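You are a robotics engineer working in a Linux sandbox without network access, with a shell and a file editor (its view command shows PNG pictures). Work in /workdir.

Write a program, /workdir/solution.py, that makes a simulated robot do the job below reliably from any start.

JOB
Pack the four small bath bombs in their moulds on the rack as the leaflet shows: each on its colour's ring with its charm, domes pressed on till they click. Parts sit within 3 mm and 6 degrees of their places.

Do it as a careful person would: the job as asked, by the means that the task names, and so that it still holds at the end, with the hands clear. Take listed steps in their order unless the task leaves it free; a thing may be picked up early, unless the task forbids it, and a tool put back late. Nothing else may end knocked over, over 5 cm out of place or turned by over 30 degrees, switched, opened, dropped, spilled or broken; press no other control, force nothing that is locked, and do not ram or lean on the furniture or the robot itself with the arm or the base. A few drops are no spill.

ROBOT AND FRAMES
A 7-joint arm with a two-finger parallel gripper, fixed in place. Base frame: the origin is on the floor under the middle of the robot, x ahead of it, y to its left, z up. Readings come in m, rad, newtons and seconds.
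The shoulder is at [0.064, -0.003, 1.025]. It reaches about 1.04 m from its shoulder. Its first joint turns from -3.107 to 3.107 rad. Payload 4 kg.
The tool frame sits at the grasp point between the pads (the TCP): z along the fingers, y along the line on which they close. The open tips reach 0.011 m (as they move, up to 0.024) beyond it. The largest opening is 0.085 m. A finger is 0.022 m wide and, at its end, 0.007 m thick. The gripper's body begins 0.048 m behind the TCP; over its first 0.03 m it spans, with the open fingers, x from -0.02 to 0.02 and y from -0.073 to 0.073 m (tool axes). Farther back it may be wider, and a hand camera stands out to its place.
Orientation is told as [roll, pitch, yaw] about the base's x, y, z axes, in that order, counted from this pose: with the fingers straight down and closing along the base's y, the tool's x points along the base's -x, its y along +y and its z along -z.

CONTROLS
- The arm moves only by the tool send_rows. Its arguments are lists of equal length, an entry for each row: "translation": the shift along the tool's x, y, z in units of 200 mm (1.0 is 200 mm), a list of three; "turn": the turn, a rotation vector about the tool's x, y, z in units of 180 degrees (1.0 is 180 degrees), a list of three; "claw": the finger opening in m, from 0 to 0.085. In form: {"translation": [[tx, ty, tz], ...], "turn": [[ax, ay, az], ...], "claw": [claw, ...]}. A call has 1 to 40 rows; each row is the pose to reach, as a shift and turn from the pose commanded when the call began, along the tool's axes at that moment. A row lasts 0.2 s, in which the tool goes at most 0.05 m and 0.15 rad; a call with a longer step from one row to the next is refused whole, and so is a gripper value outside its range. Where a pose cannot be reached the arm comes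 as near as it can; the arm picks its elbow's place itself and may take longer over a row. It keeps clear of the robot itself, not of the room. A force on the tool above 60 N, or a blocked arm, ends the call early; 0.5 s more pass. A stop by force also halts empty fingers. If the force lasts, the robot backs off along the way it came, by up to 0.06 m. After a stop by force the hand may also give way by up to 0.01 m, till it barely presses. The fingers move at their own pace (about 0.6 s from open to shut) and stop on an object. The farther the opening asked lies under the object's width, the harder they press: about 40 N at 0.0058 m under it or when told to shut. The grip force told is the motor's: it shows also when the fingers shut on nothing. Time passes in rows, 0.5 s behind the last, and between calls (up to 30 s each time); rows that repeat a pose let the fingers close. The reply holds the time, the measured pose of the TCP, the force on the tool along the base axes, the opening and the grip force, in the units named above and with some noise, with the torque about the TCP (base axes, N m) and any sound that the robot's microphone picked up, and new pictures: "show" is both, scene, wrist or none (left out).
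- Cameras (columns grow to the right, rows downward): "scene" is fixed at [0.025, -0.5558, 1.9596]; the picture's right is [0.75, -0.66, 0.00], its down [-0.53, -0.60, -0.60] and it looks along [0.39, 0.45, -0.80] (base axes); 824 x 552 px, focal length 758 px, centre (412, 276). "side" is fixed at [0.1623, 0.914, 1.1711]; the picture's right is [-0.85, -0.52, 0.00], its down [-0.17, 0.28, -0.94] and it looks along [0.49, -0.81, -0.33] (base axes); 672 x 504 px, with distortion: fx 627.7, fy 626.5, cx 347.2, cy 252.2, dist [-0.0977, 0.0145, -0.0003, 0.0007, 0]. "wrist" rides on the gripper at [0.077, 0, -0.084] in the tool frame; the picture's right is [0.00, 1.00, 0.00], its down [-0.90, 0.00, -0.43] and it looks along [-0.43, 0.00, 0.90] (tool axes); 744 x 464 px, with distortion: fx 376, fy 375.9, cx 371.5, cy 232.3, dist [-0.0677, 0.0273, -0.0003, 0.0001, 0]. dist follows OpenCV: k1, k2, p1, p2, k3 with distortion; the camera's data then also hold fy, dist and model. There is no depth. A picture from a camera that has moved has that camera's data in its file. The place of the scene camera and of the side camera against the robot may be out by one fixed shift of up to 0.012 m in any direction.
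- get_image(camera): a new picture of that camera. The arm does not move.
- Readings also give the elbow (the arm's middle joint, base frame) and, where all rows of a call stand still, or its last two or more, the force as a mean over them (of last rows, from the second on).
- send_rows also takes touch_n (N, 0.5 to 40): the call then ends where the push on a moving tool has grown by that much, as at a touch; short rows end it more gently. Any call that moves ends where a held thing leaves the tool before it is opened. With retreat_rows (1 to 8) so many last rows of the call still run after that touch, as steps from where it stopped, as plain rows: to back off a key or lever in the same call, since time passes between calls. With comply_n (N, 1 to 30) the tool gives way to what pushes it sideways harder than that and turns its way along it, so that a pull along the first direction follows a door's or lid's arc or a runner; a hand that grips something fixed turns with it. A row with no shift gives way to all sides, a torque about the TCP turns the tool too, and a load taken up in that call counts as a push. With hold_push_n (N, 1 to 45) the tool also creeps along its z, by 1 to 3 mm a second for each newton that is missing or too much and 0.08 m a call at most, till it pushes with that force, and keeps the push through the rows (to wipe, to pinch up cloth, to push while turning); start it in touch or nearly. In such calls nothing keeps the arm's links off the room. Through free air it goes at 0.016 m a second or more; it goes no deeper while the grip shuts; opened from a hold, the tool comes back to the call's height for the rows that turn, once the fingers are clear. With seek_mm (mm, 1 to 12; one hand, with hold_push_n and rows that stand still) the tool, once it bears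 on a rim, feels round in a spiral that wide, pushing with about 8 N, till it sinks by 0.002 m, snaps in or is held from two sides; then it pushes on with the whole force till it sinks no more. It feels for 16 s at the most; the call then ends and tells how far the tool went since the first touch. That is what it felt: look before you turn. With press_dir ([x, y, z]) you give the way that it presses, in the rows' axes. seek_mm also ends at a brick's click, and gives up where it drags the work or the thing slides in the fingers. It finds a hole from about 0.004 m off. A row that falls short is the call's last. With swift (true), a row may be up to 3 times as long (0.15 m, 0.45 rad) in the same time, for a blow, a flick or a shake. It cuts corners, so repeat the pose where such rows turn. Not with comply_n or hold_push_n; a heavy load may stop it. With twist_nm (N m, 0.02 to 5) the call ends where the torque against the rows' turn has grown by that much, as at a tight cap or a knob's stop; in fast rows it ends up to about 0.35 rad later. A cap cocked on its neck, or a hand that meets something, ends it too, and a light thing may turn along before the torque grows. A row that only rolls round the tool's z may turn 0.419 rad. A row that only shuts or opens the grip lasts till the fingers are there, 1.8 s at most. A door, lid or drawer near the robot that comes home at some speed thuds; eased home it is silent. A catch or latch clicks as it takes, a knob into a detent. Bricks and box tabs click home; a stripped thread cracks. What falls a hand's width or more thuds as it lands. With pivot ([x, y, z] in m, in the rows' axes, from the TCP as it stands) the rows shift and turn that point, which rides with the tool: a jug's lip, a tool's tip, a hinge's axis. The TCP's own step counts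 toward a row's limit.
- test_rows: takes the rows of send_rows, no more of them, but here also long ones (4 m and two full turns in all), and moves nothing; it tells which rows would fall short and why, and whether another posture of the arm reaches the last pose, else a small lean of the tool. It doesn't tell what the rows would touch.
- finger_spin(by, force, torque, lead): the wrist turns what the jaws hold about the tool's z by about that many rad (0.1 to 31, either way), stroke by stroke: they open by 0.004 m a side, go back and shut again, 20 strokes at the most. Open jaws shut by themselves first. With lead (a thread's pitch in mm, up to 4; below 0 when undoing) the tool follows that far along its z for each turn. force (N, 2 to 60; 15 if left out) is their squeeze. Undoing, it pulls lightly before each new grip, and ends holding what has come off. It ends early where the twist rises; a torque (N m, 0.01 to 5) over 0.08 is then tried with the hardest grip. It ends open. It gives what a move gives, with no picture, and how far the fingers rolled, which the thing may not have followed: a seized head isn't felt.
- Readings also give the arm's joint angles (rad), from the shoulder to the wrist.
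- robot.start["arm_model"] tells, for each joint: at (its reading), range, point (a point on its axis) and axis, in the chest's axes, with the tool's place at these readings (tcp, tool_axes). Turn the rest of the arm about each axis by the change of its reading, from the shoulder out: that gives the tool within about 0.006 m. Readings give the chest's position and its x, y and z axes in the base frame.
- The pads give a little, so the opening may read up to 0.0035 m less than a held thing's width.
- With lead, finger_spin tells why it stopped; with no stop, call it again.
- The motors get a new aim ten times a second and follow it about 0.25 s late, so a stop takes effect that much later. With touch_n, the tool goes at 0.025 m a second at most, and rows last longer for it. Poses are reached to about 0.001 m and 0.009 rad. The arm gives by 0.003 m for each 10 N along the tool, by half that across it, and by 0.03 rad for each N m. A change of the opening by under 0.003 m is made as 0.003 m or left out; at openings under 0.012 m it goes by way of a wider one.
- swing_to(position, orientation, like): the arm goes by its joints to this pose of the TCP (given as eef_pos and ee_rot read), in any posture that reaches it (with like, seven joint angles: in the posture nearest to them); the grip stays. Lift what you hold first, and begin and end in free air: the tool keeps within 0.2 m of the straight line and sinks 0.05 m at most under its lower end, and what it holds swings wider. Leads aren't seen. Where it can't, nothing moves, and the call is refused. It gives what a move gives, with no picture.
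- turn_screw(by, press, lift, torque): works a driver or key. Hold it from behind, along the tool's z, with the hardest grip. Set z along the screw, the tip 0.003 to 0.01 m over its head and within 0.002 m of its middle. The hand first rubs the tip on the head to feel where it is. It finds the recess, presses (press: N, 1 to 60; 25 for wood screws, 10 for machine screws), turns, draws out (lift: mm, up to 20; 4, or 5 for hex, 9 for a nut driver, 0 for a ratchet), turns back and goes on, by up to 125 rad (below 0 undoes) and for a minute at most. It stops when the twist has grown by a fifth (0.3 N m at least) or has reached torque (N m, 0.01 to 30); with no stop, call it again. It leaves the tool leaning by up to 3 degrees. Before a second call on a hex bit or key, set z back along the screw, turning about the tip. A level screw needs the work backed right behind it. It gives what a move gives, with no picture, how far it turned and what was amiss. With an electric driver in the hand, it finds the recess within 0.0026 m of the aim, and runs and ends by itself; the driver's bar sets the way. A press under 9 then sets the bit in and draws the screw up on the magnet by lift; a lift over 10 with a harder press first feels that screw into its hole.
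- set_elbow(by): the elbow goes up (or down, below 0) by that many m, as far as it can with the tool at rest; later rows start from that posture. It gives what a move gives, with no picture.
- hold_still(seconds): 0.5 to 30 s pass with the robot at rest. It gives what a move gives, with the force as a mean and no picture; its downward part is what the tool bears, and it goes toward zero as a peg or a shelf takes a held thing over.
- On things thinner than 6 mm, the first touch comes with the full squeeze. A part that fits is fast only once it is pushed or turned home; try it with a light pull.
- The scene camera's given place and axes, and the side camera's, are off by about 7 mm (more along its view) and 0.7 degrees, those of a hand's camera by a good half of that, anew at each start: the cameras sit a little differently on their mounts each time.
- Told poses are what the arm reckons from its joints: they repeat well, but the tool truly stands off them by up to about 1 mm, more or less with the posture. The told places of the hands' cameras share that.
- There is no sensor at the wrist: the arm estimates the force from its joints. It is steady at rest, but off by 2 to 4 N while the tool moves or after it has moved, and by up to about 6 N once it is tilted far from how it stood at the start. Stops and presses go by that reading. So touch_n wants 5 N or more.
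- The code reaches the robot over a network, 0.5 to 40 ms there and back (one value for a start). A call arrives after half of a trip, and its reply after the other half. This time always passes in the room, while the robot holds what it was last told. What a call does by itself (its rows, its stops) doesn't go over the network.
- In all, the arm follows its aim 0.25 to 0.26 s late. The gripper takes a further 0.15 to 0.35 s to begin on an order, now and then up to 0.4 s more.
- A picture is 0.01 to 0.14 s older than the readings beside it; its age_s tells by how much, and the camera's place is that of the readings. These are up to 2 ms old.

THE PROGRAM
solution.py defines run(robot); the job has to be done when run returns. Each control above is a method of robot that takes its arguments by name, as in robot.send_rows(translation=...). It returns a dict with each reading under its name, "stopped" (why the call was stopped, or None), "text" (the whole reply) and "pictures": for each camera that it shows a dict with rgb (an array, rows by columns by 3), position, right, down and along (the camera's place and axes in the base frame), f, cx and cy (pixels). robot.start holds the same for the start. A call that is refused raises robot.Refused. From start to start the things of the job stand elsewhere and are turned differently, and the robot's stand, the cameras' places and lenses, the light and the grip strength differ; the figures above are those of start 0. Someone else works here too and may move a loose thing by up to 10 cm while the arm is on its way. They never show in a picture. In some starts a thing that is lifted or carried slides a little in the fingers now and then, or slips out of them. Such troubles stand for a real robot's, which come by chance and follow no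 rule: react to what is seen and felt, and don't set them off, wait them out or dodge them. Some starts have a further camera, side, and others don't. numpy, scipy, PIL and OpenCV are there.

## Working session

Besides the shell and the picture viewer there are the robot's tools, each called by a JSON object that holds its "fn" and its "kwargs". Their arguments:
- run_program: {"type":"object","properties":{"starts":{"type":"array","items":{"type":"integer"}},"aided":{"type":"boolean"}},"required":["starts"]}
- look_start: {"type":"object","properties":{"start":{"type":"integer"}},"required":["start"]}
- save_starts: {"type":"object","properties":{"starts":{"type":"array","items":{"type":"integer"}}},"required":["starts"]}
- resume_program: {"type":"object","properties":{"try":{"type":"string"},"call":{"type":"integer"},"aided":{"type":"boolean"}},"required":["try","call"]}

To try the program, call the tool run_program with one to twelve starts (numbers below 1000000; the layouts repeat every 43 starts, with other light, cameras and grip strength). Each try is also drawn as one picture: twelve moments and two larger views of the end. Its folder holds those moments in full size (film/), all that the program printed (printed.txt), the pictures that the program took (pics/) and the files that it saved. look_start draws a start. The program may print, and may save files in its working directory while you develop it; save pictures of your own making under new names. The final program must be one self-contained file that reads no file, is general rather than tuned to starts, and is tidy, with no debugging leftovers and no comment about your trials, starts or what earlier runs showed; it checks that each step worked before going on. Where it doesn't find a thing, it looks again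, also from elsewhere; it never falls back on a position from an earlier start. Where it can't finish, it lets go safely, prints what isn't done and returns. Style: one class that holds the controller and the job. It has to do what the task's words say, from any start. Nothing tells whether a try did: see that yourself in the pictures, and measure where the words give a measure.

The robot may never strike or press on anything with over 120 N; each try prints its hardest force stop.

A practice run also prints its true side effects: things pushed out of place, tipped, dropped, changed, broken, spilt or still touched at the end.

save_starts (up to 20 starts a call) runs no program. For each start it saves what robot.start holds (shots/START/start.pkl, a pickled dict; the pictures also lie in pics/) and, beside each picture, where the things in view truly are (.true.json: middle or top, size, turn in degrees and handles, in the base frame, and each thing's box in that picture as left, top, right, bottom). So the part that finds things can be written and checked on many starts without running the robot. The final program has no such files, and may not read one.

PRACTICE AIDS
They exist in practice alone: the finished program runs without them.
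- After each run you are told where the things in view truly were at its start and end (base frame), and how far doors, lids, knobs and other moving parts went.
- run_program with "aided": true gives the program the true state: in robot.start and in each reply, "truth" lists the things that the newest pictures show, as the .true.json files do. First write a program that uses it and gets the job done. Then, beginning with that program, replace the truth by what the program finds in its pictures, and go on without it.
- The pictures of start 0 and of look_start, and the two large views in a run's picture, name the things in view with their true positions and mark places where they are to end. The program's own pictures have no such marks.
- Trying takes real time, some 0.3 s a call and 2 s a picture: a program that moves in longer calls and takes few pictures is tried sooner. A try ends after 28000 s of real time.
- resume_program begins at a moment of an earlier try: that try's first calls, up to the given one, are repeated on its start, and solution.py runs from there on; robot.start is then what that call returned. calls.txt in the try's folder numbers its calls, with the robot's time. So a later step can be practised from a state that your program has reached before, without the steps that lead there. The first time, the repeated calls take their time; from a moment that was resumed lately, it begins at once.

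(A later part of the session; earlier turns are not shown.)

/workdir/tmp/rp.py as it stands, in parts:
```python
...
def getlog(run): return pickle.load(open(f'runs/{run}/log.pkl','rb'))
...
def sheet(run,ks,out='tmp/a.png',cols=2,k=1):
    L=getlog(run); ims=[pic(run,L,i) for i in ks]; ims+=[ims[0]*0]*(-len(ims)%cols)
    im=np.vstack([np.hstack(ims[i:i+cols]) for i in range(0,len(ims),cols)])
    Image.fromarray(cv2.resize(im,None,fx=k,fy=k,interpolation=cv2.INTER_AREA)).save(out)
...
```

{"fn": "run_program", "kwargs": {"starts": [3,38,2,5], "aided": true}}

```text
start 3: the program ran to its end; ended at 784 s after 287 calls; force stops 0; side effects: none; picture: runs/015_start3/film.png
truly, at the start (base frame, m): mould rack middle [0.591, 0.102, 0.749], turned -90.0 degrees; mould cup middle [0.529, -0.06, 0.758], turned -90.0 degrees; small pink bath ball middle [0.543, 0.346, 0.767], turned -91.0 degrees; red heart charm middle [0.479, 0.419, 0.756], turned -91.0 degrees; mould cup middle [0.529, -0.147, 0.758], turned -90.0 degrees; small yellow bath ball middle [0.547, 0.494, 0.767], turned -91.0 degrees; purple flower charm middle [0.477, 0.351, 0.756], turned -91.0 degrees; mould cup middle [0.53, -0.234, 0.758], turned -90.0 degrees; small green bath ball middle [0.541, 0.272, 0.767], turned -91.0 degrees; orange star charm middle [0.482, 0.487, 0.756], turned -91.0 degrees; mould cup middle [0.513, -0.318, 0.758], turned -23.0 degrees; small blue bath ball middle [0.545, 0.42, 0.767], turned -91.0 degrees; teal fish charm middle [0.475, 0.283, 0.756], turned -91.0 degrees; mould dome middle [0.615, -0.059, 0.769], turned -90.0 degrees; mould dome middle [0.615, -0.146, 0.769], turned -90.0 degrees; mould dome middle [0.616, -0.233, 0.769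], turned -90.0 degrees
truly, at the end (base frame, m): mould rack middle [0.591, 0.102, 0.749], turned -90.0 degrees; mould cup middle [0.635, 0.059, 0.765], turned 180.0 degrees; small pink bath ball middle [0.635, 0.145, 0.782], turned 109.0 degrees; red heart charm middle [0.634, 0.145, 0.806], turned -91.0 degrees; mould cup middle [0.634, 0.145, 0.765], turned 170.0 degrees; small yellow bath ball middle [0.635, 0.059, 0.782], turned 145.0 degrees; purple flower charm middle [0.635, 0.058, 0.806], turned 91.0 degrees; mould cup middle [0.549, 0.059, 0.765], turned 180.0 degrees; small green bath ball middle [0.549, 0.145, 0.782], turned 96.0 degrees; orange star charm middle [0.548, 0.145, 0.806], turned 128.0 degrees; mould cup middle [0.548, 0.145, 0.765], turned -109.0 degrees; small blue bath ball middle [0.549, 0.058, 0.782], turned -152.0 degrees; teal fish charm middle [0.549, 0.058, 0.806], turned -90.0 degrees; mould dome middle [0.635, 0.059, 0.797], turned 73.0 degrees; mould dome middle [0.634, 0.145, 0.797], turned 147.0 degrees; mould dome middle [0.549, 0.059, 0.797], turned 151.0 degrees
  1.7]
262   720   feel -0.4 [0.1,0.4,-0.4] lean 0 [-0.1 -0.9  1.7]
263   721     guarded free [0.1,-0.3,3.8] [-0.6 -0.4  8.2]
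264   722     guarded free [0.6,-0.1,3.8] [-1.1 -1.5 15.6]
265   723      heard: snap
265   723     guarded free [0.8,-0.1,3.0] [-4.1 -1.2 20.6]
266   724   press True 1
266   724 BRING dome green
268   734   inspect True 2 dome [616.0,-318.9,769.9] t0.2 | err [-19.0,-377.9,-27.1] t0 support=0.80
268   734   plan cost 0.1 w 58.0 spare 14.0 lean 0->0 seated True lift 0.0 cpu 0.2
270   740     guarded free [0.4,-1.0,0.3] [-3.6 -0.3  2.2]
270   740   at grasp True [0.6,-0.1,-0.2] support=0.96 dome [616.0,-318.9,769.9] t0.2 | err [-19.0,-377.9,-27.1] t0
271   742     claw 52.5 55.6 13.3
272   748   in hand [-0.0,0.0,0.1] 0.0 support=0.70 dome [547.1,146.2,857.6] t0.1 | err [-86.9,1.2,60.6] t0
273   751     guarded free [0.0,-0.1,-0.1] [-2.6 -1.3 -1.1]
274   753     guarded free [0.6,0.3,1.8] [-2.5  1.4  3.7]
274   753   set down True [0.6,0.3,0.3]
275   755     claw 67.0 67.2 0.0
278   761     guarded free [-0.2,-0.5,0.2] [-1.4 -1.1 -0.3]
279   764     guarded TOUCH [1.3,0.2,7.8] [-3.  -1.   0.9]
279   764   feel -0.2 [1.2,0.2,-0.2] lean 0 [-3.  -1.   0.9]
281   766     guarded free [0.4,0.3,3.8] [-3.4  0.2 14.2]
282   766      heard: snap
282   766     guarded free [0.7,0.0,3.2] [-4.2  0.4 20.4]
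283   768   press True 1
284   770     claw 85.0 85.2 0.1
284   770   home
All four bath bombs are packed.
EVENTS
 35   112   in hand [0.0,0.0,0.0] 0.0 none cup [633.5,146.0,802.0] t0.2 | err [-0.5,1.0,-0.0] t1
 48   148   in hand [0.0,0.0,0.0] 0.0 none cup [547.3,59.9,802.5] t0.2 | err [0.3,0.9,-0.5] t0
 62   181   in hand [0.0,0.0,0.0] 0.0 none cup [546.6,145.3,803.1] t0.2 | err [-0.4,1.3,0.1] t0
 69   196   misplacement cup 0.67 [-0.2,-0.2,0.7] 4.0
 83   238   misplacement yellow ball 1.05 [1.0,0.1,1.2] 6.3
153   437 stock [633.5,146.5,739.7] tray [518.0,385.7,749.7]
155   444 stock [560.7,-186.7,739.7] tray [518.0,385.7,749.7]
157   454 stock [530.7,373.3,739.7] tray [517.3,386.0,749.7]
172   493   misplacement heart 0.75 [2.0,-0.8,0.6] 3.0
174   501   at grasp False None none heart [635.2,145.5,806.3] t2.9 y-90 | err [1.2,1.5,0.3] t0 y-90
175   503   ! pick failed heart
251   697   in hand [0.0,0.0,0.0] 0.0 none dome [548.3,60.2,859.2] t0.4 | err [0.3,1.2,0.2] t1
254   703   set down False [0.6,-0.0,2.9]
255   705   in hand [0.0,0.0,0.0] 0.0 none dome [547.3,59.9,858.7] t0.2 | err [0.3,0.9,-0.3] t1
packed 16 calls 288 pics 123 time 784.2

start 38: the program ran to its end; ended at 719 s after 259 calls; force stops 0; side effects: none; picture: runs/015_start38/film.png
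truly, at the start (base frame, m): mould rack middle [0.705, -0.051, 0.749], turned -91.0 degrees; mould cup middle [0.619, -0.21, 0.758], turned -90.0 degrees; small pink bath ball middle [0.645, 0.196, 0.767], turned -89.0 degrees; red heart charm middle [0.578, 0.266, 0.756], turned -89.0 degrees; mould cup middle [0.619, -0.297, 0.758], turned -90.0 degrees; small yellow bath ball middle [0.643, 0.344, 0.767], turned -89.0 degrees; purple flower charm middle [0.579, 0.198, 0.756], turned -89.0 degrees; mould cup middle [0.619, -0.384, 0.758], turned -90.0 degrees; small green bath ball middle [0.647, 0.122, 0.767], turned -89.0 degrees; orange star charm middle [0.578, 0.334, 0.756], turned -89.0 degrees; mould cup middle [0.619, -0.471, 0.758], turned -90.0 degrees; small blue bath ball middle [0.644, 0.27, 0.767], turned -89.0 degrees; teal fish charm middle [0.58, 0.129, 0.756], turned -89.0 degrees; mould dome middle [0.705, -0.21, 0.769], turned -90.0 degrees; mould dome middle [0.705, -0.297, 0.769], turned -90.0 degrees; mould dome middle [0.705, -0.384, 0.769], turned -90.0 degrees
truly, at the end (base frame, m): mould rack middle [0.705, -0.051, 0.749], turned -91.0 degrees; mould cup middle [0.75, -0.008, 0.765], turned -179.0 degrees; small pink bath ball middle [0.75, -0.009, 0.782], turned 32.0 degrees; red heart charm middle [0.75, -0.01, 0.806], turned -91.0 degrees; mould cup middle [0.748, -0.095, 0.765], turned 14.0 degrees; small yellow bath ball middle [0.748, -0.095, 0.782], turned -7.0 degrees; purple flower charm middle [0.749, -0.095, 0.806], turned 150.0 degrees; mould cup middle [0.664, -0.008, 0.765], turned 180.0 degrees; small green bath ball middle [0.663, -0.007, 0.782], turned 30.0 degrees; orange star charm middle [0.662, -0.008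, 0.806], turned 125.0 degrees; mould cup middle [0.662, -0.094, 0.765], turned 169.0 degrees; small blue bath ball middle [0.662, -0.093, 0.782], turned 31.0 degrees; teal fish charm middle [0.662, -0.093, 0.806], turned -91.0 degrees; mould dome middle [0.749, -0.008, 0.797], turned -108.0 degrees; mould dome middle [0.748, -0.095, 0.797], turned -31.0 degrees; mould dome middle [0.664, -0.008, 0.797], turned -161.0 degrees
0     guarded free [0.1,0.4,-0.2] [3.  2.1 2.2]
226   643     guarded free [0.4,0.1,2.4] [4.4 0.5 4.2]
226   643   set down True [0.4,0.1,0.8]
227   644     claw 67.0 66.8 0.1
230   651     guarded free [-0.2,0.1,-0.3] [ 0.9 -0.7  2.9]
231   654     guarded TOUCH [0.8,0.5,7.8] [ 0.6 -0.2  2.6]
231   654   feel -0.2 [0.9,0.5,-0.2] lean 0 [ 0.6 -0.2  2.6]
233   656     guarded free [0.6,-0.1,3.7] [-0.3  0.3 13.8]
234   656     guarded free [0.8,-0.6,3.7] [-0.9  0.4 19.1]
235   657      heard: snap
235   657     guarded free [0.5,-0.2,3.1] [-0.2  0.7 24. ]
236   659   press True 1
236   659 BRING dome blue
238   666   inspect True 2 dome [704.7,-471.0,769.7] t0.1 | err [-43.3,-376.0,-27.3] t0 support=0.94
238   666   plan cost 2.0 w 58.0 spare 14.0 lean 23->23 seated True lift 0.0 cpu 0.1
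240   673     guarded free [-0.6,0.1,-0.3] [ 3.1 -0.6  0.7]
240   673   at grasp True [0.9,-0.7,-0.1] support=0.99 dome [704.7,-471.0,769.7] t0.1 | err [-43.3,-376.0,-27.3] t0
241   675     claw 52.5 56.5 17.0
242   679   in hand [-0.0,-0.0,1.5] 0.1 support=0.57 dome [662.6,-94.2,857.5] t0.4 | err [-85.4,0.8,60.5] t0
243   682     guarded free [0.7,-0.7,0.1] [2.9 1.8 0.4]
244   683     guarded free [0.2,0.4,0.3] [2.8 2.1 1.6]
245   685     guarded free [-0.2,-0.3,0.2] [ 1.9 -0.6  2.7]
245   685   set down True [-0.2,-0.3,-1.3]
246   686     claw 67.0 66.8 0.1
249   694     guarded free [-0.2,-0.4,-0.3] [ 1.7 -2.2  2.6]
250   696     guarded TOUCH [1.0,0.5,7.8] [ 1.7 -0.9  2.5]
250   696   feel -0.2 [0.9,0.5,-0.2] lean 0 [ 1.7 -0.9  2.5]
252   698     guarded free [0.4,-0.3,3.8] [-0.1 -0.6 13.6]
253   699     guarded free [0.6,-0.5,3.7] [ 0.4 -1.  18.5]
254   700      heard: snap
254   700     guarded free [0.1,-0.6,3.2] [ 1.2  1.3 22. ]
255   702   press True 1
256   703     claw 85.0 85.3 0.0
256   703   home
All four bath bombs are packed.
EVENTS
 23    96   in hand [0.0,0.0,0.0] 0.0 none cup [748.7,-8.9,803.5] t0.2 | err [0.7,-0.9,0.5] t0
 48   169   in hand [0.0,0.0,0.0] 0.0 none cup [663.5,-8.6,801.4] t0.1 | err [-0.5,-0.6,0.4] t1
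 60   202   in hand [0.0,0.0,0.0] 0.0 none cup [660.5,-93.1,803.9] t0.3 | err [0.5,-0.1,-0.1] t1
 70   224   misplacement cup 0.71 [0.1,-1.1,1.8] 1.2
157   478   in hand [0.0,0.0,0.0] 0.0 none star [661.2,-8.6,832.3] t0.0 y-91 | err [1.2,0.4,-0.7] t1 y125
178   531   misplacement heart 0.86 [0.1,-1.1,0.0] 5.2
224   638   in hand [0.0,0.0,0.0] 0.0 none dome [660.3,-8.5,858.6] t0.2 | err [0.3,-0.5,1.6] t1
packed 16 calls 260 pics 112 time 718.9

start 2: the program ran to its end; ended at 842 s after 308 calls; force stops 0; side effects: none; picture: runs/015_start2/film.png
truly, at the start (base frame, m): mould rack middle [0.728, -0.005, 0.749], turned 180.0 degrees; mould cup middle [0.619, -0.16, 0.758], turned -90.0 degrees; small pink bath ball middle [0.661, 0.223, 0.767], turned -90.0 degrees; red heart charm middle [0.577, 0.293, 0.755], turned -136.0 degrees; mould cup middle [0.619, -0.247, 0.758], turned -90.0 degrees; small yellow bath ball middle [0.661, 0.371, 0.767], turned -90.0 degrees; purple flower charm middle [0.595, 0.226, 0.756], turned -90.0 degrees; mould cup middle [0.619, -0.334, 0.758], turned -90.0 degrees; small green bath ball middle [0.661, 0.149, 0.767], turned -90.0 degrees; orange star charm middle [0.596, 0.362, 0.756], turned -90.0 degrees; mould cup middle [0.619, -0.421, 0.758], turned -90.0 degrees; small blue bath ball middle [0.661, 0.297, 0.767], turned -90.0 degrees; teal fish charm middle [0.595, 0.158, 0.756], turned -90.0 degrees; mould dome middle [0.705, -0.16, 0.769], turned -90.0 degrees; mould dome middle [0.705, -0.247, 0.769], turned -90.0 degrees; mould dome middle [0.705, -0.334, 0.769], turned -90.0 degrees
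truly, at the end (base frame, m): mould rack middle [0.728, -0.005, 0.749], turned 180.0 degrees; mould cup middle [0.771, 0.038, 0.765], turned 101.0 degrees; small pink bath ball middle [0.77, -0.048, 0.782], turned 66.0 degrees; red heart charm middle [0.771, -0.047, 0.806], turned -180.0 degrees; mould cup middle [0.771, -0.048, 0.765], turned -164.0 degrees; small yellow bath ball middle [0.686, -0.048, 0.782], turned 12.0 degrees; purple flower charm middle [0.686, -0.047, 0.806], turned 0.0 degrees; mould cup middle [0.685, 0.037, 0.765], turned 85.0 degrees; small green bath ball middle [0.77, 0.038, 0.782], turned -4.0 degrees; orange star charm middle [0.77, 0.038, 0.806], turned 108.0 degrees; mould cup middle [0.685, -0.048, 0.765], turned 87.0 degrees; small blue bath ball middle [0.685, 0.038, 0.782], turned -60.0 degrees; teal fish charm middle [0.593, 0.153, 0.756], turned -97.0 degrees; mould dome middle [0.705, -0.16, 0.769], turned -90.0 degrees; mould dome middle [0.705, -0.247, 0.769], turned -90.0 degrees; mould dome middle [0.705, -0.334, 0.769], turned -90.0 degrees
y-97 misfit=0.43 support=0.99 lead=0.35
282   779   plan cost 2.8 w 25.5 spare 14.0 lean 1->0 seated True lift 0.0 cpu 0.7
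284   786     guarded free [-0.2,0.2,-0.6] [ 0.4 -1.1 -0.4]
285   788     claw 20.0 27.6 21.7
286   789     claw 39.5 39.3 0.0
287   790   ! pick failed fish
290   800   inspect True 3 fish [593.2,152.6,754.8] t0.9 y-97 | err [0.2,-0.4,-1.2] t0 y-98 misfit=0.48 support=0.98 lead=0.18
290   800 !! FAILED charm blue
290   800 BRING charm yellow
293   808   inspect True 3 flower [593.5,221.4,755.3] t1.1 y-30 | err [0.5,-0.6,-0.7] t0 y-90 misfit=0.42 support=0.97 lead=0.31
293   808   plan cost 2.4 w 23.2 spare 14.0 lean 1->0 seated True lift 0.0 cpu 1.2
295   815     guarded free [0.5,-0.8,-0.2] [ 1.1 -0.4  0.2]
295   815   at grasp True [-0.3,-0.0,-0.2] misfit=0.36 support=0.98 lead=1.00 flower [593.5,221.4,755.3] t1.1 y-30 | err [0.5,-0.6,-0.7] t0 y-90
296   816     claw 17.7 23.7 18.7
297   820   in hand [0.2,0.3,-0.4] 2.9 misfit=0.17 support=1.00 lead=1.00 flower [684.2,-48.7,832.0] t2.7 y60 | err [1.2,-0.7,-0.0] t1 y-1
298   822     guarded free [-0.1,-0.5,0.2] [ 1.4 -0.3 -0.7]
299   823     guarded free [-0.0,0.3,-0.0] [ 2.9 -0.8 -0.2]
300   825     guarded free [0.9,-0.1,1.8] [3.1 0.8 2.7]
300   825   set down True [0.8,-0.1,0.3]
301   826     claw 32.2 32.8 0.1
304   835   inspect True 2 flower [686.2,-47.3,805.4] t1.9 y59 | err [0.2,-0.3,-0.6] t0 y0 misfit=0.53 support=0.94 lead=1.00
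304   835   misplacement flower 0.36 [0.6,0.9,-0.1] 2.0
305   836     claw 85.0 85.3 0.0
305   836   home
Not done: charm on the blue ring, dome on the pink ring, dome on the yellow ring, dome on the green ring, dome on the blue ring
EVENTS
 22    80   in hand [0.0,0.0,0.0] 0.0 none cup [772.0,37.9,802.5] t0.3 | err [0.0,-0.1,0.5] t0
 28    92   misplacement cup 0.67 [1.8,-0.8,-0.4] 0.9
 34   112   in hand [0.0,0.0,0.0] 0.0 none cup [771.0,-48.8,802.4] t0.2 | err [1.0,0.2,-0.6] t1
 94   271   misplacement pink ball 0.71 [2.1,-0.3,0.0] 1.4
 94   271   plan cost 20.6 w 46.0 spare 14.0 lean 1->0 seated False lift 0 cpu 0.2
143   408   misplacement blue ball 0.67 [0.1,0.5,0.4] 4.0
157   449   misplacement star 0.84 [0.1,1.0,-0.3] 5.0
167   473   misplacement star 0.85 [0.3,1.0,-0.2] 5.1
179   499   misplacement star 0.87 [0.1,1.2,-0.2] 5.2
191   525   misplacement star 0.8 [-0.2,1.0,-0.2] 4.8
215   593   ! pick failed fish
223   615   ! pick failed fish
231   637   ! pick failed fish
239   659   ! pick failed fish
packed 11 calls 309 pics 148 time 842.4

start 5: the program ran to its end; ended at 1017 s after 339 calls; force stops 0; side effects: none; picture: runs/015_start5/film.png
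truly, at the start (base frame, m): mould rack middle [0.605, 0.05, 0.749], turned -90.0 degrees; mould cup middle [0.519, -0.11, 0.758], turned -90.0 degrees; small pink bath ball middle [0.543, 0.276, 0.767], turned -92.0 degrees; red heart charm middle [0.516, 0.508, 0.748], turned 0.0 degrees; mould cup middle [0.519, -0.197, 0.758], turned -90.0 degrees; small yellow bath ball middle [0.548, 0.424, 0.767], turned -92.0 degrees; purple flower charm middle [0.477, 0.282, 0.756], turned -92.0 degrees; mould cup middle [0.519, -0.284, 0.758], turned -90.0 degrees; small green bath ball middle [0.54, 0.202, 0.767], turned -92.0 degrees; orange star charm middle [0.483, 0.418, 0.756], turned -92.0 degrees; mould cup middle [0.519, -0.371, 0.758], turned -90.0 degrees; small blue bath ball middle [0.546, 0.35, 0.767], turned -92.0 degrees; teal fish charm middle [0.472, 0.182, 0.755], turned 111.0 degrees; mould dome middle [0.605, -0.11, 0.769], turned -90.0 degrees; mould dome middle [0.605, -0.197, 0.769], turned -90.0 degrees; mould dome middle [0.605, -0.284, 0.769], turned -90.0 degrees
truly, at the end (base frame, m): mould rack middle [0.605, 0.05, 0.749], turned -90.0 degrees; mould cup middle [0.648, 0.007, 0.765], turned 174.0 degrees; small pink bath ball middle [0.648, 0.093, 0.782], turned 20.0 degrees; red heart charm middle [0.535, 0.508, 0.748], turned -114.0 degrees; mould cup middle [0.648, 0.093, 0.765], turned -176.0 degrees; small yellow bath ball middle [0.648, 0.008, 0.782], turned 15.0 degrees; purple flower charm middle [0.649, 0.008, 0.806], turned -29.0 degrees; mould cup middle [0.562, 0.006, 0.765], turned 178.0 degrees; small green bath ball middle [0.562, 0.093, 0.782], turned 95.0 degrees; orange star charm middle [0.562, 0.095, 0.806],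 turned -19.0 degrees; mould cup middle [0.562, 0.093, 0.765], turned 175.0 degrees; small blue bath ball middle [0.562, 0.006, 0.782], turned -107.0 degrees; teal fish charm middle [0.469, 0.182, 0.754], turned 112.0 degrees; mould dome middle [0.605, -0.11, 0.769], turned -90.0 degrees; mould dome middle [0.605, -0.197, 0.769], turned -90.0 degrees; mould dome middle [0.605, -0.284, 0.769], turned -90.0 degrees
81.4,417.3,754.2] t2.4 y52 | err [-1.6,-0.7,-1.8] t0 y-92
318   957     claw 17.4 24.5 25.5
319   958     claw 36.9 37.1 0.0
320   960   ! pick failed star
323   972   inspect True 3 star [481.5,417.2,754.4] t1.5 y52 | err [-2.5,0.2,-1.6] t0 y-92 misfit=0.79 support=0.85 lead=0.45
323   972   plan cost 2.9 w 23.1 spare 14.0 lean 2->0 seated True lift 0.0 cpu 1.2
325   978     guarded free [-0.0,0.1,-0.7] [-0.5 -0.1 -0.9]
325   978   at grasp True [0.3,-0.9,1.0] misfit=0.68 support=0.77 lead=1.00 star [481.5,417.2,754.4] t1.5 y52 | err [-2.5,0.2,-1.6] t0 y-92
326   980     claw 17.6 24.5 21.7
327   983   in hand [0.3,0.1,-1.2] 0.9 misfit=0.11 support=1.00 lead=1.00 star [560.6,92.6,833.0] t1.3 y126 | err [-0.4,-0.4,-1.0] t2 y-19
328   985     guarded free [0.2,0.7,-0.2] [ 0.6  1.3 -0.7]
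329   986     guarded free [-0.6,-0.5,0.1] [-0.7  0.8  1.1]
330   987     guarded free [1.0,-0.1,-0.0] [-0.8  1.1 -0.5]
331   989     guarded free [0.0,0.2,1.6] [-0.5 -0.5  3.3]
331   989   set down True [0.3,0.3,0.1]
332   990     claw 32.1 32.5 0.0
335   999   inspect True 2 star [561.3,93.7,804.7] t1.9 y126 | err [-0.7,-1.3,-1.3] t0 y-19 misfit=0.37 support=0.96 lead=1.00
335   999   misplacement star 0.34 [-0.0,0.7,-0.6] 2.0
336  1000     claw 85.0 84.7 0.0
336  1000   home
Not done: charm on the pink ring, charm on the blue ring, dome on the pink ring, dome on the yellow ring, dome on the green ring, dome on the blue ring
EVENTS
 33   118   at grasp False None none cup [518.9,-195.9,757.8] t0.9 | err [7.9,-69.9,-0.2] t0
 34   120   ! pick failed cup
 36   126   inspect False 2 cup [518.9,-195.9,757.8] t0.9 | err [7.9,-69.9,-0.2] t0 none
 38   134 stock [518.9,-195.9,739.4] tray [517.6,313.7,749.4]
 44   154   in hand [0.0,0.0,0.0] 0.0 none cup [647.3,93.5,804.1] t0.2 | err [0.3,0.5,0.1] t2
152   458   plan cost 53.2 w 22.0 spare 14.0 lean 45->51 seated False lift 0 cpu 1.8
155   469   ! pick failed heart
159   483   plan cost 53.6 w 24.7 spare 14.0 lean 3->42 seated False lift 0 cpu 2.9
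161   493   at grasp False None none heart [514.6,507.6,748.5] t175.8 y-13 | err [-1.4,-0.4,0.5] t180 y0
162   494   ! pick failed heart
165   507   plan cost 53.5 w 24.6 spare 14.0 lean 4->41 seated False lift 0 cpu 2.7
169   521   in hand [0.0,0.0,0.0] 0.0 none heart [515.1,507.8,782.5] t131.0 y-98 | err [-1.9,-0.2,0.5] t135 y-
176   539   plan cost 50.5 w 21.9 spare 14.0 lean 42->44 seated False lift 3.0 cpu 2.5
179   550   ! pick failed heart
packed 10 calls 340 pics 181 time 1016.8
```

```bash
cd /workdir && sed -n '/BRING charm/,$p' runs/015_start2/printed.txt | cut -c1-190 | grep -v guarded | head -90
```

```text
143   408 BRING charm green
146   419   inspect True 3 star [595.1,361.7,755.3] t2.2 y54 | err [-0.9,-0.3,-0.7] t0 y-90 misfit=0.83 support=0.80 lead=0.29
146   419   plan cost 2.9 w 24.1 spare 14.0 lean 7->7 seated True lift 0.0 cpu 1.4
148   426   at grasp True [-0.0,1.2,0.7] misfit=0.65 support=0.81 lead=1.00 star [595.1,361.7,755.3] t2.2 y54 | err [-0.9,-0.3,-0.7] t0 y-90
149   427     claw 18.6 25.5 19.8
150   434   in hand [1.4,-0.1,-0.1] 4.6 misfit=0.38 support=1.00 lead=1.00 star [772.8,35.9,830.7] t4.4 y-109 | err [2.8,-0.1,0.7] t2 y107
153   438   set down True [0.6,-0.3,1.1]
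154   440     claw 33.1 33.3 0.0
157   449   inspect True 2 star [771.9,38.4,805.2] t5.0 y-108 | err [1.9,0.4,-0.8] t0 y108 misfit=0.53 support=0.93 lead=1.00
157   449   misplacement star 0.84 [0.1,1.0,-0.3] 5.0
157   449   plan cost 1.7 w 24.1 spare 14.0 lean 7->7 seated True lift 0.0 cpu 1.9
159   456   at grasp True [0.1,-1.1,1.2] misfit=0.29 support=1.00 lead=1.00 star [771.9,38.4,805.2] t5.0 y-108 | err [1.9,0.4,-0.8] t0 y108
160   457     claw 18.6 25.5 20.0
161   459   in hand [0.8,0.1,-0.2] 5.5 misfit=0.40 support=0.98 lead=1.00 star [771.9,36.4,831.7] t5.6 y-109 | err [2.9,-0.6,-0.3] t5 y108
163   463   set down True [1.6,-0.0,0.7]
164   464     claw 33.1 33.3 0.1
167   473   inspect True 2 star [771.9,38.3,805.3] t5.1 y-108 | err [1.9,0.3,-0.7] t0 y108 misfit=0.56 support=0.90 lead=1.00
167   473   misplacement star 0.85 [0.3,1.0,-0.2] 5.1
167   473   plan cost 1.7 w 24.1 spare 14.0 lean 7->7 seated True lift 0.0 cpu 1.7
169   480   at grasp True [0.2,-1.0,0.9] misfit=0.28 support=0.98 lead=1.00 star [771.9,38.3,805.3] t5.1 y-108 | err [1.9,0.3,-0.7] t0 y108
170   482     claw 18.6 25.5 19.9
171   484   in hand [0.8,0.3,-0.3] 5.6 misfit=0.43 support=0.96 lead=1.00 star [771.7,36.8,831.8] t5.6 y-109 | err [2.7,-0.2,-0.2] t5 y108
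175   489   set down True [0.5,0.3,0.7]
176   490     claw 33.1 33.5 0.0
179   499   inspect True 2 star [771.9,38.6,805.3] t5.2 y-108 | err [1.9,0.6,-0.7] t0 y108 misfit=0.55 support=0.93 lead=1.00
179   499   misplacement star 0.87 [0.1,1.2,-0.2] 5.2
179   499   plan cost 1.7 w 24.1 spare 14.0 lean 8->7 seated True lift 0.0 cpu 1.8
181   506   at grasp True [0.0,-1.1,0.9] misfit=0.28 support=1.00 lead=1.00 star [771.9,38.6,805.3] t5.2 y-108 | err [1.9,0.6,-0.7] t0 y108
182   508     claw 18.6 25.5 19.8
183   510   in hand [0.7,0.1,-0.5] 5.5 misfit=0.42 support=0.91 lead=1.00 star [772.8,37.0,832.3] t5.5 y-109 | err [2.8,-0.0,-0.7] t6 y108
187   515   set down True [0.6,-0.5,1.3]
188   516     claw 33.1 33.5 0.1
191   525   inspect True 2 star [771.4,38.4,805.4] t4.8 y-108 | err [1.4,0.4,-0.6] t0 y108 misfit=0.51 support=0.95 lead=1.00
191   525   misplacement star 0.8 [-0.2,1.0,-0.2] 4.8
191   525 BRING charm pink
195   539   inspect True 4 heart [577.1,291.6,754.6] t10.2 y-136 | err [1.1,-1.4,-0.4] t12 y-135 misfit=0.95 support=0.79 lead=0.42
195   539   plan cost 4.0 w 24.3 spare 14.0 lean 10->8 seated True lift 0.0 cpu 1.4
197   546   at grasp True [0.4,-0.6,0.4] misfit=0.62 support=0.93 lead=1.00 heart [577.1,291.6,754.6] t10.2 y-136 | err [1.1,-1.4,-0.4] t12 y-135
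198   548     claw 18.8 23.9 18.8
199   552   in hand [0.0,0.0,0.0] 0.0 misfit=1.91 support=0.54 lead=1.00 heart [772.7,-48.3,832.3] t0.3 y-180 | err [0.7,-1.3,0.3] t2 y-180
199   552   rack True [-0.2,0.8,0.0]
202   556   set down True [-0.0,-0.5,0.5]
203   558     claw 33.3 33.3 0.1
205   563   rack True [-0.0,-0.8,0.0]
206   566   inspect True 2 heart [770.9,-48.4,806.0] t0.7 y-180 | err [-0.1,-1.4,0.0] t0 y-180 misfit=0.61 support=0.90 lead=1.00
206   566   misplacement heart 0.25 [-0.5,0.3,0.5] 0.8
206   566 BRING charm blue
210   580   inspect True 4 fish [595.1,156.7,755.0] t1.2 y-90 | err [0.1,-0.3,-1.0] t0 y-90 misfit=0.45 support=0.97 lead=0.24
210   580   plan cost 2.8 w 25.5 spare 14.0 lean 1->0 seated True lift 0.0 cpu 0.8
212   588   at grasp True [0.9,-0.2,1.0] misfit=0.34 support=1.00 lead=1.00 fish [595.1,156.7,755.0] t1.2 y-90 | err [0.1,-0.3,-1.0] t0 y-90
213   590     claw 20.0 27.6 21.8
214   591     claw 39.5 39.3 0.1
215   593   ! pick failed fish
218   603   inspect True 3 fish [594.9,156.2,755.0] t1.2 y-91 | err [0.9,-0.8,-1.0] t0 y-91 misfit=0.50 support=0.94 lead=0.19
218   603   plan cost 2.7 w 25.5 spare 14.0 lean 1->0 seated True lift 0.0 cpu 0.8
220   610   at grasp True [0.8,-0.1,1.2] misfit=0.34 support=1.00 lead=1.00 fish [594.9,156.2,755.0] t1.2 y-91 | err [0.9,-0.8,-1.0] t0 y-91
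221   612     claw 20.0 27.6 19.6
222   614     claw 39.5 39.3 0.0
223   615   ! pick failed fish
226   625   inspect True 3 fish [594.7,155.2,755.0] t0.6 y-92 | err [0.7,-0.8,-1.0] t0 y-92 misfit=0.42 support=0.97 lead=0.17
226   625   plan cost 2.7 w 25.5 spare 14.0 lean 1->0 seated True lift 0.0 cpu 0.8
229   634     claw 20.0 27.6 20.2
230   635     claw 39.5 39.3 0.1
231   637   ! pick failed fish
234   647   inspect True 3 fish [594.2,154.5,755.0] t0.7 y-92 | err [0.2,-0.5,-1.0] t0 y-93 misfit=0.44 support=0.96 lead=0.21
234   647   plan cost 2.7 w 25.5 spare 14.0 lean 1->0 seated True lift 0.0 cpu 0.9
237   656     claw 20.0 27.6 20.1
238   658     claw 39.5 39.3 0.0
239   659   ! pick failed fish
242   669   inspect True 3 fish [594.0,154.2,754.8] t0.8 y-92 | err [0.0,-0.8,-1.2] t0 y-93 misfit=0.42 support=0.98 lead=0.20
242   669   plan cost 2.8 w 25.5 spare 14.0 lean 1->0 seated True lift 0.0 cpu 0.7
245   678     claw 20.0 27.6 19.7
246   680     claw 39.5 39.3 0.1
247   681   ! pick failed fish
250   691   inspect True 3 fish [593.8,153.8,755.0] t1.2 y-93 | err [0.8,-0.2,-1.0] t0 y-94 misfit=0.48 support=0.98 lead=0.17
250   691   plan cost 2.8 w 25.5 spare 14.0 lean 1->0 seated True lift 0.0 cpu 0.9
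253   700     claw 20.0 27.6 19.6
254   702     claw 39.5 39.3 0.1
255   704   ! pick failed fish
258   714   inspect True 3 fish [594.2,153.7,755.0] t0.8 y-94 | err [1.2,-0.3,-1.0] t0 y-95 misfit=0.37 support=0.98 lead=0.22
258   714   plan cost 2.7 w 25.5 spare 14.0 lean 1->0 seated True lift 0.0 cpu 0.8
261   723     claw 20.0 27.6 19.6
262   724     claw 39.5 39.3 0.1
263   726   ! pick failed fish
266   736   inspect True 3 fish [593.5,153.2,754.7] t0.8 y-95 | err [0.5,-0.8,-1.3] t0 y-96 misfit=0.44 support=0.98 lead=0.29
266   736   plan cost 2.9 w 25.5 spare 14.0 lean 1->0 seated True lift 0.0 cpu 0.9
269   744     claw 20.0 27.6 18.9
270   746     claw 39.5 39.3 0.0
271   748   ! pick failed fish
274   758   inspect True 3 fish [593.1,152.6,754.9] t1.4 y-96 | err [1.1,-0.4,-1.1] t0 y-97 misfit=0.42 support=0.98 lead=0.22
```

```bash
cd /workdir && sed -n '/BRING charm/,$p' runs/015_start5/printed.txt | cut -c1-190 | grep -v 'guarded free' | head -150
```

```text
135   405 BRING charm yellow
138   413   inspect True 3 flower [476.3,282.3,754.7] t0.2 y28 | err [-0.7,0.3,-1.3] t0 y-92 misfit=0.45 support=0.96 lead=0.29
138   413   plan cost 2.5 w 25.5 spare 14.0 lean 0->0 seated True lift 0.0 cpu 1.3
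140   421   at grasp True [0.4,-0.6,-0.2] misfit=0.21 support=1.00 lead=1.00 flower [476.3,282.3,754.7] t0.2 y28 | err [-0.7,0.3,-1.3] t0 y-92
141   423     claw 20.0 25.5 22.5
143   433   in hand [0.0,0.1,-0.3] 1.4 misfit=0.64 support=0.84 lead=1.00 flower [647.7,7.6,831.6] t1.6 y90 | err [-0.3,-0.4,-0.4] t0 y-29
145   436   set down True [0.7,-0.3,-0.2]
146   438     claw 34.5 34.7 0.0
149   445   inspect True 2 flower [648.4,7.9,804.7] t1.2 y91 | err [-0.6,-0.1,-1.3] t0 y-29 misfit=0.40 support=0.96 lead=1.00
149   445   misplacement flower 0.52 [1.0,1.0,-0.6] 1.4
149   445 BRING charm pink
152   458   inspect True 3 heart [514.9,506.6,747.1] t169.7 y166 | err [-1.1,-1.4,-0.9] t180 y0 misfit=0.32 support=0.96 lead=0.17
152   458   plan cost 53.2 w 22.0 spare 14.0 lean 45->51 seated False lift 0 cpu 1.8
154   467     guarded TOUCH [-0.4,-0.6,7.6] [-1.5 -0.6  0.4]
155   469   ! pick failed heart
159   483   inspect True 4 heart [514.6,507.6,748.5] t175.8 y-13 | err [-1.4,-0.4,0.5] t180 y0 misfit=0.60 support=0.90 lead=0.29
159   483   plan cost 53.6 w 24.7 spare 14.0 lean 3->42 seated False lift 0 cpu 2.9
161   493   at grasp False None none heart [514.6,507.6,748.5] t175.8 y-13 | err [-1.4,-0.4,0.5] t180 y0
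162   494   ! pick failed heart
165   507   inspect True 3 heart [514.7,507.5,748.5] t176.0 y-18 | err [-1.3,-0.5,0.5] t180 y0 misfit=0.47 support=0.91 lead=0.64
165   507   plan cost 53.5 w 24.6 spare 14.0 lean 4->41 seated False lift 0 cpu 2.7
168   516     claw 19.1 24.5 18.1
169   521   in hand [0.0,0.0,0.0] 0.0 none heart [515.1,507.8,782.5] t131.0 y-98 | err [-1.9,-0.2,0.5] t135 y-83
171   525   set down True [0.3,-1.1,-1.3]
172   526     claw 33.6 33.6 0.1
176   539   inspect True 3 heart [518.7,503.8,749.8] t167.3 y-125 | err [-2.3,-0.2,1.8] t180 y-83 misfit=0.47 support=1.00 lead=0.17
176   539   plan cost 50.5 w 21.9 spare 14.0 lean 42->44 seated False lift 3.0 cpu 2.5
178   549     guarded TOUCH [-0.1,0.3,6.3] [-0.6 -1.  -0.3]
179   550   ! pick failed heart
183   565   inspect True 4 heart [518.6,504.4,748.3] t177.9 y66 | err [-2.4,0.4,0.3] t180 y-83 misfit=0.49 support=0.92 lead=0.40
183   565   plan cost 54.3 w 22.5 spare 14.0 lean 2->47 seated False lift 0 cpu 2.8
186   576   at grasp False None none heart [518.6,504.4,748.3] t177.9 y66 | err [-2.4,0.4,0.3] t180 y-83
187   577   ! pick failed heart
190   589   inspect True 3 heart [518.9,504.2,748.5] t177.1 y-49 | err [-2.1,0.2,0.5] t180 y-83 misfit=0.61 support=0.88 lead=0.48
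190   589   plan cost 54.4 w 24.3 spare 14.0 lean 5->40 seated False lift 0 cpu 3.0
193   599     claw 18.8 24.1 18.0
194   603   in hand [0.0,0.0,0.0] 0.0 misfit=1.78 support=0.53 lead=1.00 heart [518.9,504.6,783.5] t131.9 y-89 | err [-2.1,0.6,-0.5] t135 y-118
196   606   set down True [-0.2,-0.4,-1.8]
197   608     claw 33.3 33.3 0.1
201   618   inspect True 3 heart [533.5,508.6,748.8] t178.4 y-111 | err [-1.5,0.6,0.8] t180 y-114 misfit=0.76 support=0.84 lead=0.42
201   618   plan cost 54.6 w 24.8 spare 14.0 lean 2->47 seated False lift 0 cpu 3.3
203   627   at grasp False None none heart [533.5,508.6,748.8] t178.4 y-111 | err [-1.5,0.6,0.8] t180 y-114
204   629   ! pick failed heart
208   641   inspect True 4 heart [533.6,508.8,748.4] t178.0 y-93 | err [-1.4,0.8,0.4] t180 y-114 misfit=0.57 support=0.83 lead=0.61
208   641   plan cost 44.6 w 24.6 spare 14.0 lean 50->40 seated False lift 0 cpu 2.3
210   649     guarded TOUCH [-0.4,0.8,5.9] [-0.1 -0.5  1.6]
211   651   ! pick failed heart
215   665   inspect True 4 heart [533.5,508.6,748.9] t178.1 y-175 | err [-1.5,0.6,0.9] t180 y-114 misfit=1.13 support=0.75 lead=0.43
215   665   plan cost 48.1 w 22.6 spare 14.0 lean 51->40 seated False lift 0 cpu 2.3
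217   676     guarded TOUCH [0.3,0.8,6.6] [-1.2 -0.1 -0.1]
218   678   ! pick failed heart
221   687   inspect True 3 heart [533.0,509.3,747.9] t167.5 y145 | err [-2.0,1.3,-0.1] t180 y-114 misfit=0.36 support=0.98 lead=0.23
221   687   plan cost 51.8 w 24.4 spare 14.0 lean 50->55 seated False lift 0 cpu 1.7
223   696     guarded TOUCH [0.3,-1.2,12.1] [ 0.5 -1.   2.4]
224   698   ! pick failed heart
228   712   inspect True 4 heart [532.4,508.1,750.8] t161.3 y-70 | err [-2.6,0.1,2.8] t180 y-114 misfit=1.38 support=0.70 lead=0.06
228   712 !! FAILED charm pink
228   712 BRING charm blue
231   726   inspect True 3 fish [471.2,182.3,753.0] t8.0 y110 | err [-0.8,0.3,-2.0] t10 y111 misfit=0.62 support=0.95 lead=0.50
231   726   plan cost 3.6 w 25.1 spare 14.0 lean 4->7 seated True lift 0.0 cpu 0.7
233   734   at grasp True [-0.5,0.0,0.4] misfit=0.37 support=0.98 lead=1.00 fish [471.2,182.3,753.0] t8.0 y110 | err [-0.8,0.3,-2.0] t10 y111
234   736     claw 19.6 27.6 29.1
235   737     claw 39.1 38.8 0.0
236   739   ! pick failed fish
239   748   inspect True 3 fish [470.1,182.5,753.5] t9.5 y111 | err [-0.9,-0.5,-1.5] t10 y111 misfit=0.56 support=0.98 lead=0.38
239   748   plan cost 2.9 w 25.4 spare 14.0 lean 6->7 seated True lift 0.0 cpu 0.7
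241   755   at grasp True [-0.3,0.2,0.6] misfit=0.42 support=0.94 lead=1.00 fish [470.1,182.5,753.5] t9.5 y111 | err [-0.9,-0.5,-1.5] t10 y111
242   756     claw 19.9 27.6 29.0
243   758     claw 39.4 39.2 0.0
244   759   ! pick failed fish
247   768   inspect True 3 fish [469.8,182.7,753.6] t9.4 y111 | err [-1.2,-0.3,-1.4] t10 y111 misfit=0.60 support=0.97 lead=0.27
247   768   plan cost 2.8 w 25.4 spare 14.0 lean 6->7 seated True lift 0.0 cpu 0.7
250   777     claw 19.9 27.3 28.7
251   778     claw 39.4 39.2 0.0
252   779   ! pick failed fish
255   788   inspect True 3 fish [469.6,182.5,753.0] t9.3 y111 | err [-0.4,-0.5,-2.0] t10 y111 misfit=0.57 support=0.94 lead=0.42
255   788   plan cost 3.0 w 25.4 spare 14.0 lean 6->7 seated True lift 0.0 cpu 0.6
258   796     claw 19.9 27.3 29.3
259   798     claw 39.4 39.2 0.0
260   800   ! pick failed fish
263   809   inspect True 3 fish [469.5,182.3,753.8] t9.7 y112 | err [-0.5,0.3,-1.2] t10 y111 misfit=0.52 support=0.98 lead=0.29
263   809   plan cost 2.6 w 25.5 spare 14.0 lean 7->7 seated True lift 0.0 cpu 0.6
266   817     claw 20.0 27.6 29.1
267   819     claw 39.5 39.2 0.1
268   820   ! pick failed fish
271   830   inspect True 3 fish [469.3,181.3,753.4] t8.7 y112 | err [-0.7,0.3,-0.6] t9 y112 misfit=0.55 support=0.99 lead=0.28
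271   830   plan cost 3.0 w 25.4 spare 14.0 lean 5->7 seated True lift 0.0 cpu 0.6
274   838     claw 19.9 27.6 29.3
275   839     claw 39.4 39.2 0.1
276   841   ! pick failed fish
279   850   inspect True 3 fish [469.4,181.4,753.1] t9.2 y112 | err [-0.6,0.4,-0.9] t9 y112 misfit=0.58 support=0.94 lead=0.34
279   850   plan cost 3.0 w 25.4 spare 14.0 lean 5->7 seated True lift 0.0 cpu 0.7
282   858     claw 19.9 27.6 29.3
283   859     claw 39.4 39.2 0.1
284   861   ! pick failed fish
287   870   inspect True 3 fish [468.6,181.8,753.2] t9.0 y112 | err [-0.4,-0.2,-0.8] t10 y112 misfit=0.51 support=0.97 lead=0.40
287   870   plan cost 3.0 w 25.4 spare 14.0 lean 6->7 seated True lift 0.0 cpu 0.7
290   879     claw 19.9 27.6 29.4
291   880     claw 39.4 39.2 0.1
292   882   ! pick failed fish
296   896   inspect True 4 fish [468.2,182.2,754.0] t8.0 y112 | err [-0.8,0.2,-1.0] t10 y112 misfit=0.61 support=0.91 lead=0.54
296   896   plan cost 3.1 w 25.1 spare 14.0 lean 5->7 seated True lift 0.0 cpu 0.8
299   905     claw 19.6 27.3 28.6
300   907     claw 39.1 38.8 0.0
301   908   ! pick failed fish
304   917   inspect True 3 fish [467.9,182.1,753.5] t8.9 y112 | err [-1.1,0.1,-1.5] t10 y112 misfit=0.55 support=0.97 lead=0.24
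304   917   plan cost 2.9 w 25.4 spare 14.0 lean 6->7 seated True lift 0.0 cpu 0.7
307   925     claw 19.9 27.6 29.0
308   927     claw 39.4 39.2 0.1
309   928   ! pick failed fish
312   937   inspect True 3 fish [467.8,181.9,753.2] t9.1 y112 | err [-1.2,-0.1,-0.8] t10 y112 misfit=0.65 support=0.93 lead=0.28
312   937 !! FAILED charm blue
312   937 BRING charm green
315   947   inspect True 3 star [481.4,417.3,754.2] t2.4 y52 | err [-1.6,-0.7,-1.8] t0 y-92 misfit=0.68 support=0.84 lead=0.47
315   947   plan cost 3.3 w 22.9 spare 14.0 lean 2->0 seated True lift 0.0 cpu 1.3
317   955   at grasp True [0.2,1.0,1.6] misfit=0.94 support=0.77 lead=1.00 star [481.4,417.3,754.2] t2.4 y52 | err [-1.6,-0.7,-1.8] t0 y-92
318   957     claw 17.4 24.5 25.5
319   958     claw 36.9 37.1 0.0
320   960   ! pick failed star
323   972   inspect True 3 star [481.5,417.2,754.4] t1.5 y52 | err [-2.5,0.2,-1.6] t0 y-92 misfit=0.79 support=0.85 lead=0.45
323   972   plan cost 2.9 w 23.1 spare 14.0 lean 2->0 seated True lift 0.0 cpu 1.2
325   978   at grasp True [0.3,-0.9,1.0] misfit=0.68 support=0.77 lead=1.00 star [481.5,417.2,754.4] t1.5 y52 | err [-2.5,0.2,-1.6] t0 y-92
326   980     claw 17.6 24.5 21.7
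327   983   in hand [0.3,0.1,-1.2] 0.9 misfit=0.11 support=1.00 lead=1.00 star [560.6,92.6,833.0] t1.3 y126 | err [-0.4,-0.4,-1.0] t2 y-19
331   989   set down True [0.3,0.3,0.1]
332   990     claw 32.1 32.5 0.0
335   999   inspect True 2 star [561.3,93.7,804.7] t1.9 y126 | err [-0.7,-1.3,-1.3] t0 y-19 misfit=0.37 support=0.96 lead=1.00
335   999   misplacement star 0.34 [-0.0,0.7,-0.6] 2.0
336  1000     claw 85.0 84.7 0.0
336  1000   home
Not done: charm on the pink ring, charm on the blue ring, dome on the pink ring, dome on the yellow ring, dome on the green ring, dome on the blue ring
EVENTS
 33   118   at grasp False None none cup [518.9,-195.9,757.8] t0.9 | err [7.9,-69.9,-0.2] t0
 34   120   ! pick failed cup
 36   126   inspect False 2 cup [518.9,-195.9,757.8] t0.9 | err [7.9,-69.9,-0.2] t0 none
 38   134 stock [518.9,-195.9,739.4] tray [517.6,313.7,749.4]
 44   154   in hand [0.0,0.0,0.0] 0.0 none cup [647.3,93.5,804.1] t0.2 | err [0.3,0.5,0.1] t2
152   458   plan cost 53.2 w 22.0 spare 14.0 lean 45->51 seated False lift 0 cpu 1.8
155   469   ! pick failed heart
159   483   plan cost 53.6 w 24.7 spare 14.0 lean 3->42 seated False lift 0 cpu 2.9
161   493   at grasp False None none heart [514.6,507.6,748.5] t175.8 y-13 | err [-1.4,-0.4,0.5] t180 y0
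162   494   ! pick failed heart
165   507   plan cost 53.5 w 24.6 spare 14.0 lean 4->41 seated False lift 0 cpu 2.7
169   521   in hand [0.0,0.0,0.0] 0.0 none heart [515.1,507.8,782.5] t131.0 y-98 | err [-1.9,-0.2,0.5] t135 y-
176   539   plan cost 50.5 w 21.9 spare 14.0 lean 42->44 seated False lift 3.0 cpu 2.5
179   550   ! pick failed heart
packed 10 calls 340 pics 181 time 1016.8
```

```bash
cd /workdir && cat tmp/rp.py | head -60; python - <<'E'
from tmp.rp import *
L=getlog('015_start5')
for k in (153,154,178,210,217,223):
    n,kw,r=L[k]; print(k,n,len(kw.get('claw',[])),kw.get('claw',[0])[0],kw.get('touch_n')); print(r['text'][:700]); print()
E
```

```text
# replay helpers
from tmp.off import *
from PIL import Image
def getlog(run): return pickle.load(open(f'runs/{run}/log.pkl','rb'))
def pic(run,L,k):
    import glob
    F=sorted(glob.glob(f'runs/{run}/pics/*_wrist.png'),key=lambda f:int(f.split('/')[-1].split('_')[0]))
    return np.array(Image.open(F[sum('wrist' in (r.get('pictures') or {}) for _,_,r in L[:k])]).convert('RGB'))
def sheet(run,ks,out='tmp/a.png',cols=2,k=1):
    L=getlog(run); ims=[pic(run,L,i) for i in ks]; ims+=[ims[0]*0]*(-len(ims)%cols)
    im=np.vstack([np.hstack(ims[i:i+cols]) for i in range(0,len(ims),cols)])
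    Image.fromarray(cv2.resize(im,None,fx=k,fy=k,interpolation=cv2.INTER_AREA)).save(out)
def reply(run,L,k):
    r=dict(L[k][2]); r['pictures']={c:dict(v,rgb=pic(run,L,k)) for c,v in r['pictures'].items() if c=='wrist'}
    return r
class Stop(Exception): pass
class Replay:
    class Refused(Exception): pass
    def __init__(s,run,until=10**9): s.run=run; s.L=getlog(run); s.k=0; s.until=until; s.start=reply(run,s.L,0)
    def __getattr__(s,name):
        def call(**kw):
            s.k+=1
            if s.k>s.until or s.k>=len(s.L): raise Stop()
            assert s.L[s.k][0]==name,(s.k,name)
            if 'refused' in s.L[s.k][2]: raise s.Refused(s.L[s.k][2]['refused'])
            return reply(s.run,s.L,s.k)
        return call
153 send_rows 21 0.03599792897036226 None
time: 465.5
eef_pos: [0.5189, 0.4928, 0.7855]
ee_rot: [0.17, 0.775, -0.728]
ft_force: [0.2, -0.8, -0.1]
mean force: [-0.14, -0.54, -0.21]
moment: [0.03, -0.02, 0.17]
width: 0.0364
grasp_force: 0.1
joint angles: [0.541, 1.218, 0.14, 0.915, -0.96, 1.312, 2.269]
elbow: [0.402, 0.1989, 1.1691]
joints allow a turn about the tool's z of: [5.411, -0.873]
chest position: [-0.0, -0.0, 1.0248]
chest axes: [[1.0, 0.0, 0.0], [0.0, 1.0, 0.0], [0.0, 0.0, 1.0]]

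154 send_rows 7 0.03599792897036226 7.0
time: 467.4
eef_pos: [0.5202, 0.4942, 0.767]
ee_rot: [0.166, 0.777, -0.729]
ft_force: [-1.5, -0.6, 0.4]
moment: [-0.17, -0.1, 0.17]
width: 0.0367
grasp_force: 0.1
joint angles: [0.538, 1.255, 0.129, 0.894, -0.956, 1.299, 2.276]
elbow: [0.4062, 0.1999, 1.155]
joints allow a turn about the tool's z of: [5.411, -0.873]
chest position: [-0.0, -0.0, 1.0248]
chest axes: [[1.0, 0.0, 0.0], [0.0, 1.0, 0.0], [0.0, 0.0, 1.0]]
stopped in row 7: the force on the tool changed by as much as was asked; the commanded pose now lies on the row's line, as far along as the tool got

178 send_rows 7 0.03590462419212118 7.0
time: 548.8
eef_pos: [0.5294, 0.4901, 0.7671]
ee_rot: [0.14, 0.719, -0.656]
ft_force: [-0.6, -1.0, -0.3]
moment: [0.01, -0.02, -0.01]
width: 0.0364
grasp_force: 0.4
joint angles: [0.59, 1.309, 0.286, 0.73, -0.998, 1.449, 2.253]
elbow: [0.4011, 0.2212, 1.132]
joints allow a turn about the tool's z of: [5.236, -0.873]
chest position: [-0.0, -0.0, 1.0248]
chest axes: [[1.0, 0.0, 0.0], [0.0, 1.0, 0.0], [0.0, 0.0, 1.0]]
stopped in row 7: the force on the tool changed by as much as was asked; the commanded pose now lies on the row's line, as far along as the tool got

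210 send_rows 7 0.03860258858366863 7.0
time: 649.1
eef_pos: [0.515, 0.5153, 0.7625]
ee_rot: [-0.005, 0.878, 2.904]
ft_force: [-0.1, -0.5, 1.6]
moment: [0.19, 0.02, -0.13]
width: 0.0385
grasp_force: 0.1
joint angles: [1.71, 1.587, 1.421, 1.203, -0.775, 0.855, -1.086]
elbow: [0.0121, 0.4182, 1.0121]
joints allow a turn about the tool's z of: [2.094, -5.236]
chest position: [-0.0, -0.0, 1.0248]
chest axes: [[1.0, 0.0, 0.0], [0.0, 1.0, 0.0], [0.0, 0.0, 1.0]]
stopped in row 7: the force on the tool changed by as much as was asked; the commanded pose now lies on the row's line, as far along as the tool got

217 send_rows 7 0.03659364142641991 7.0
time: 676.3
eef_pos: [0.5382, 0.4987, 0.7635]
ee_rot: [0.002, 0.888, -1.01]
ft_force: [-1.2, -0.1, -0.1]
moment: [-0.13, -0.18, -0.08]
width: 0.0367
grasp_force: 0.1
joint angles: [0.541, 1.328, 0.262, 0.822, -1.171, 1.398, 2.147]
elbow: [0.4129, 0.2062, 1.1241]
joints allow a turn about the tool's z of: [5.236, -0.873]
chest position: [-0.0, -0.0, 1.0248]
chest axes: [[1.0, 0.0, 0.0], [0.0, 1.0, 0.0], [0.0, 0.0, 1.0]]
stopped in row 7: the force on the tool changed by as much as was asked; the commanded pose now lies on the row's line, as far along as the tool got

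223 send_rows 7 0.03835198233217293 7.0
time: 696.4
eef_pos: [0.5155, 0.5213, 0.7657]
ee_rot: [-0.192, 0.859, 2.297]
ft_force: [0.5, -1.0, 2.4]
moment: [0.07, 0.41, -0.21]
width: 0.0385
grasp_force: 0.2
joint angles: [1.468, 1.63, 1.524, 0.604, -0.688, 1.435, -1.717]
elbow: [0.115, 0.4161, 0.9938]
joints allow a turn about the tool's z of: [1.396, -5.061]
chest position: [-0.0, -0.0, 1.0248]
chest axes: [[1.0, 0.0, 0.0], [0.0, 1.0, 0.0], [0.0, 0.0, 1.0]]
stopped in row 6: the force on the tool changed by as much as was asked; the commanded pose now lies on the row's line, as far along as the tool got
```

```bash
cd /workdir && python - <<'E'
from tmp.rp import *
sheet('015_start5',[150,151,154,178,210,223],k=2)
E
```

```text
(no output)
```

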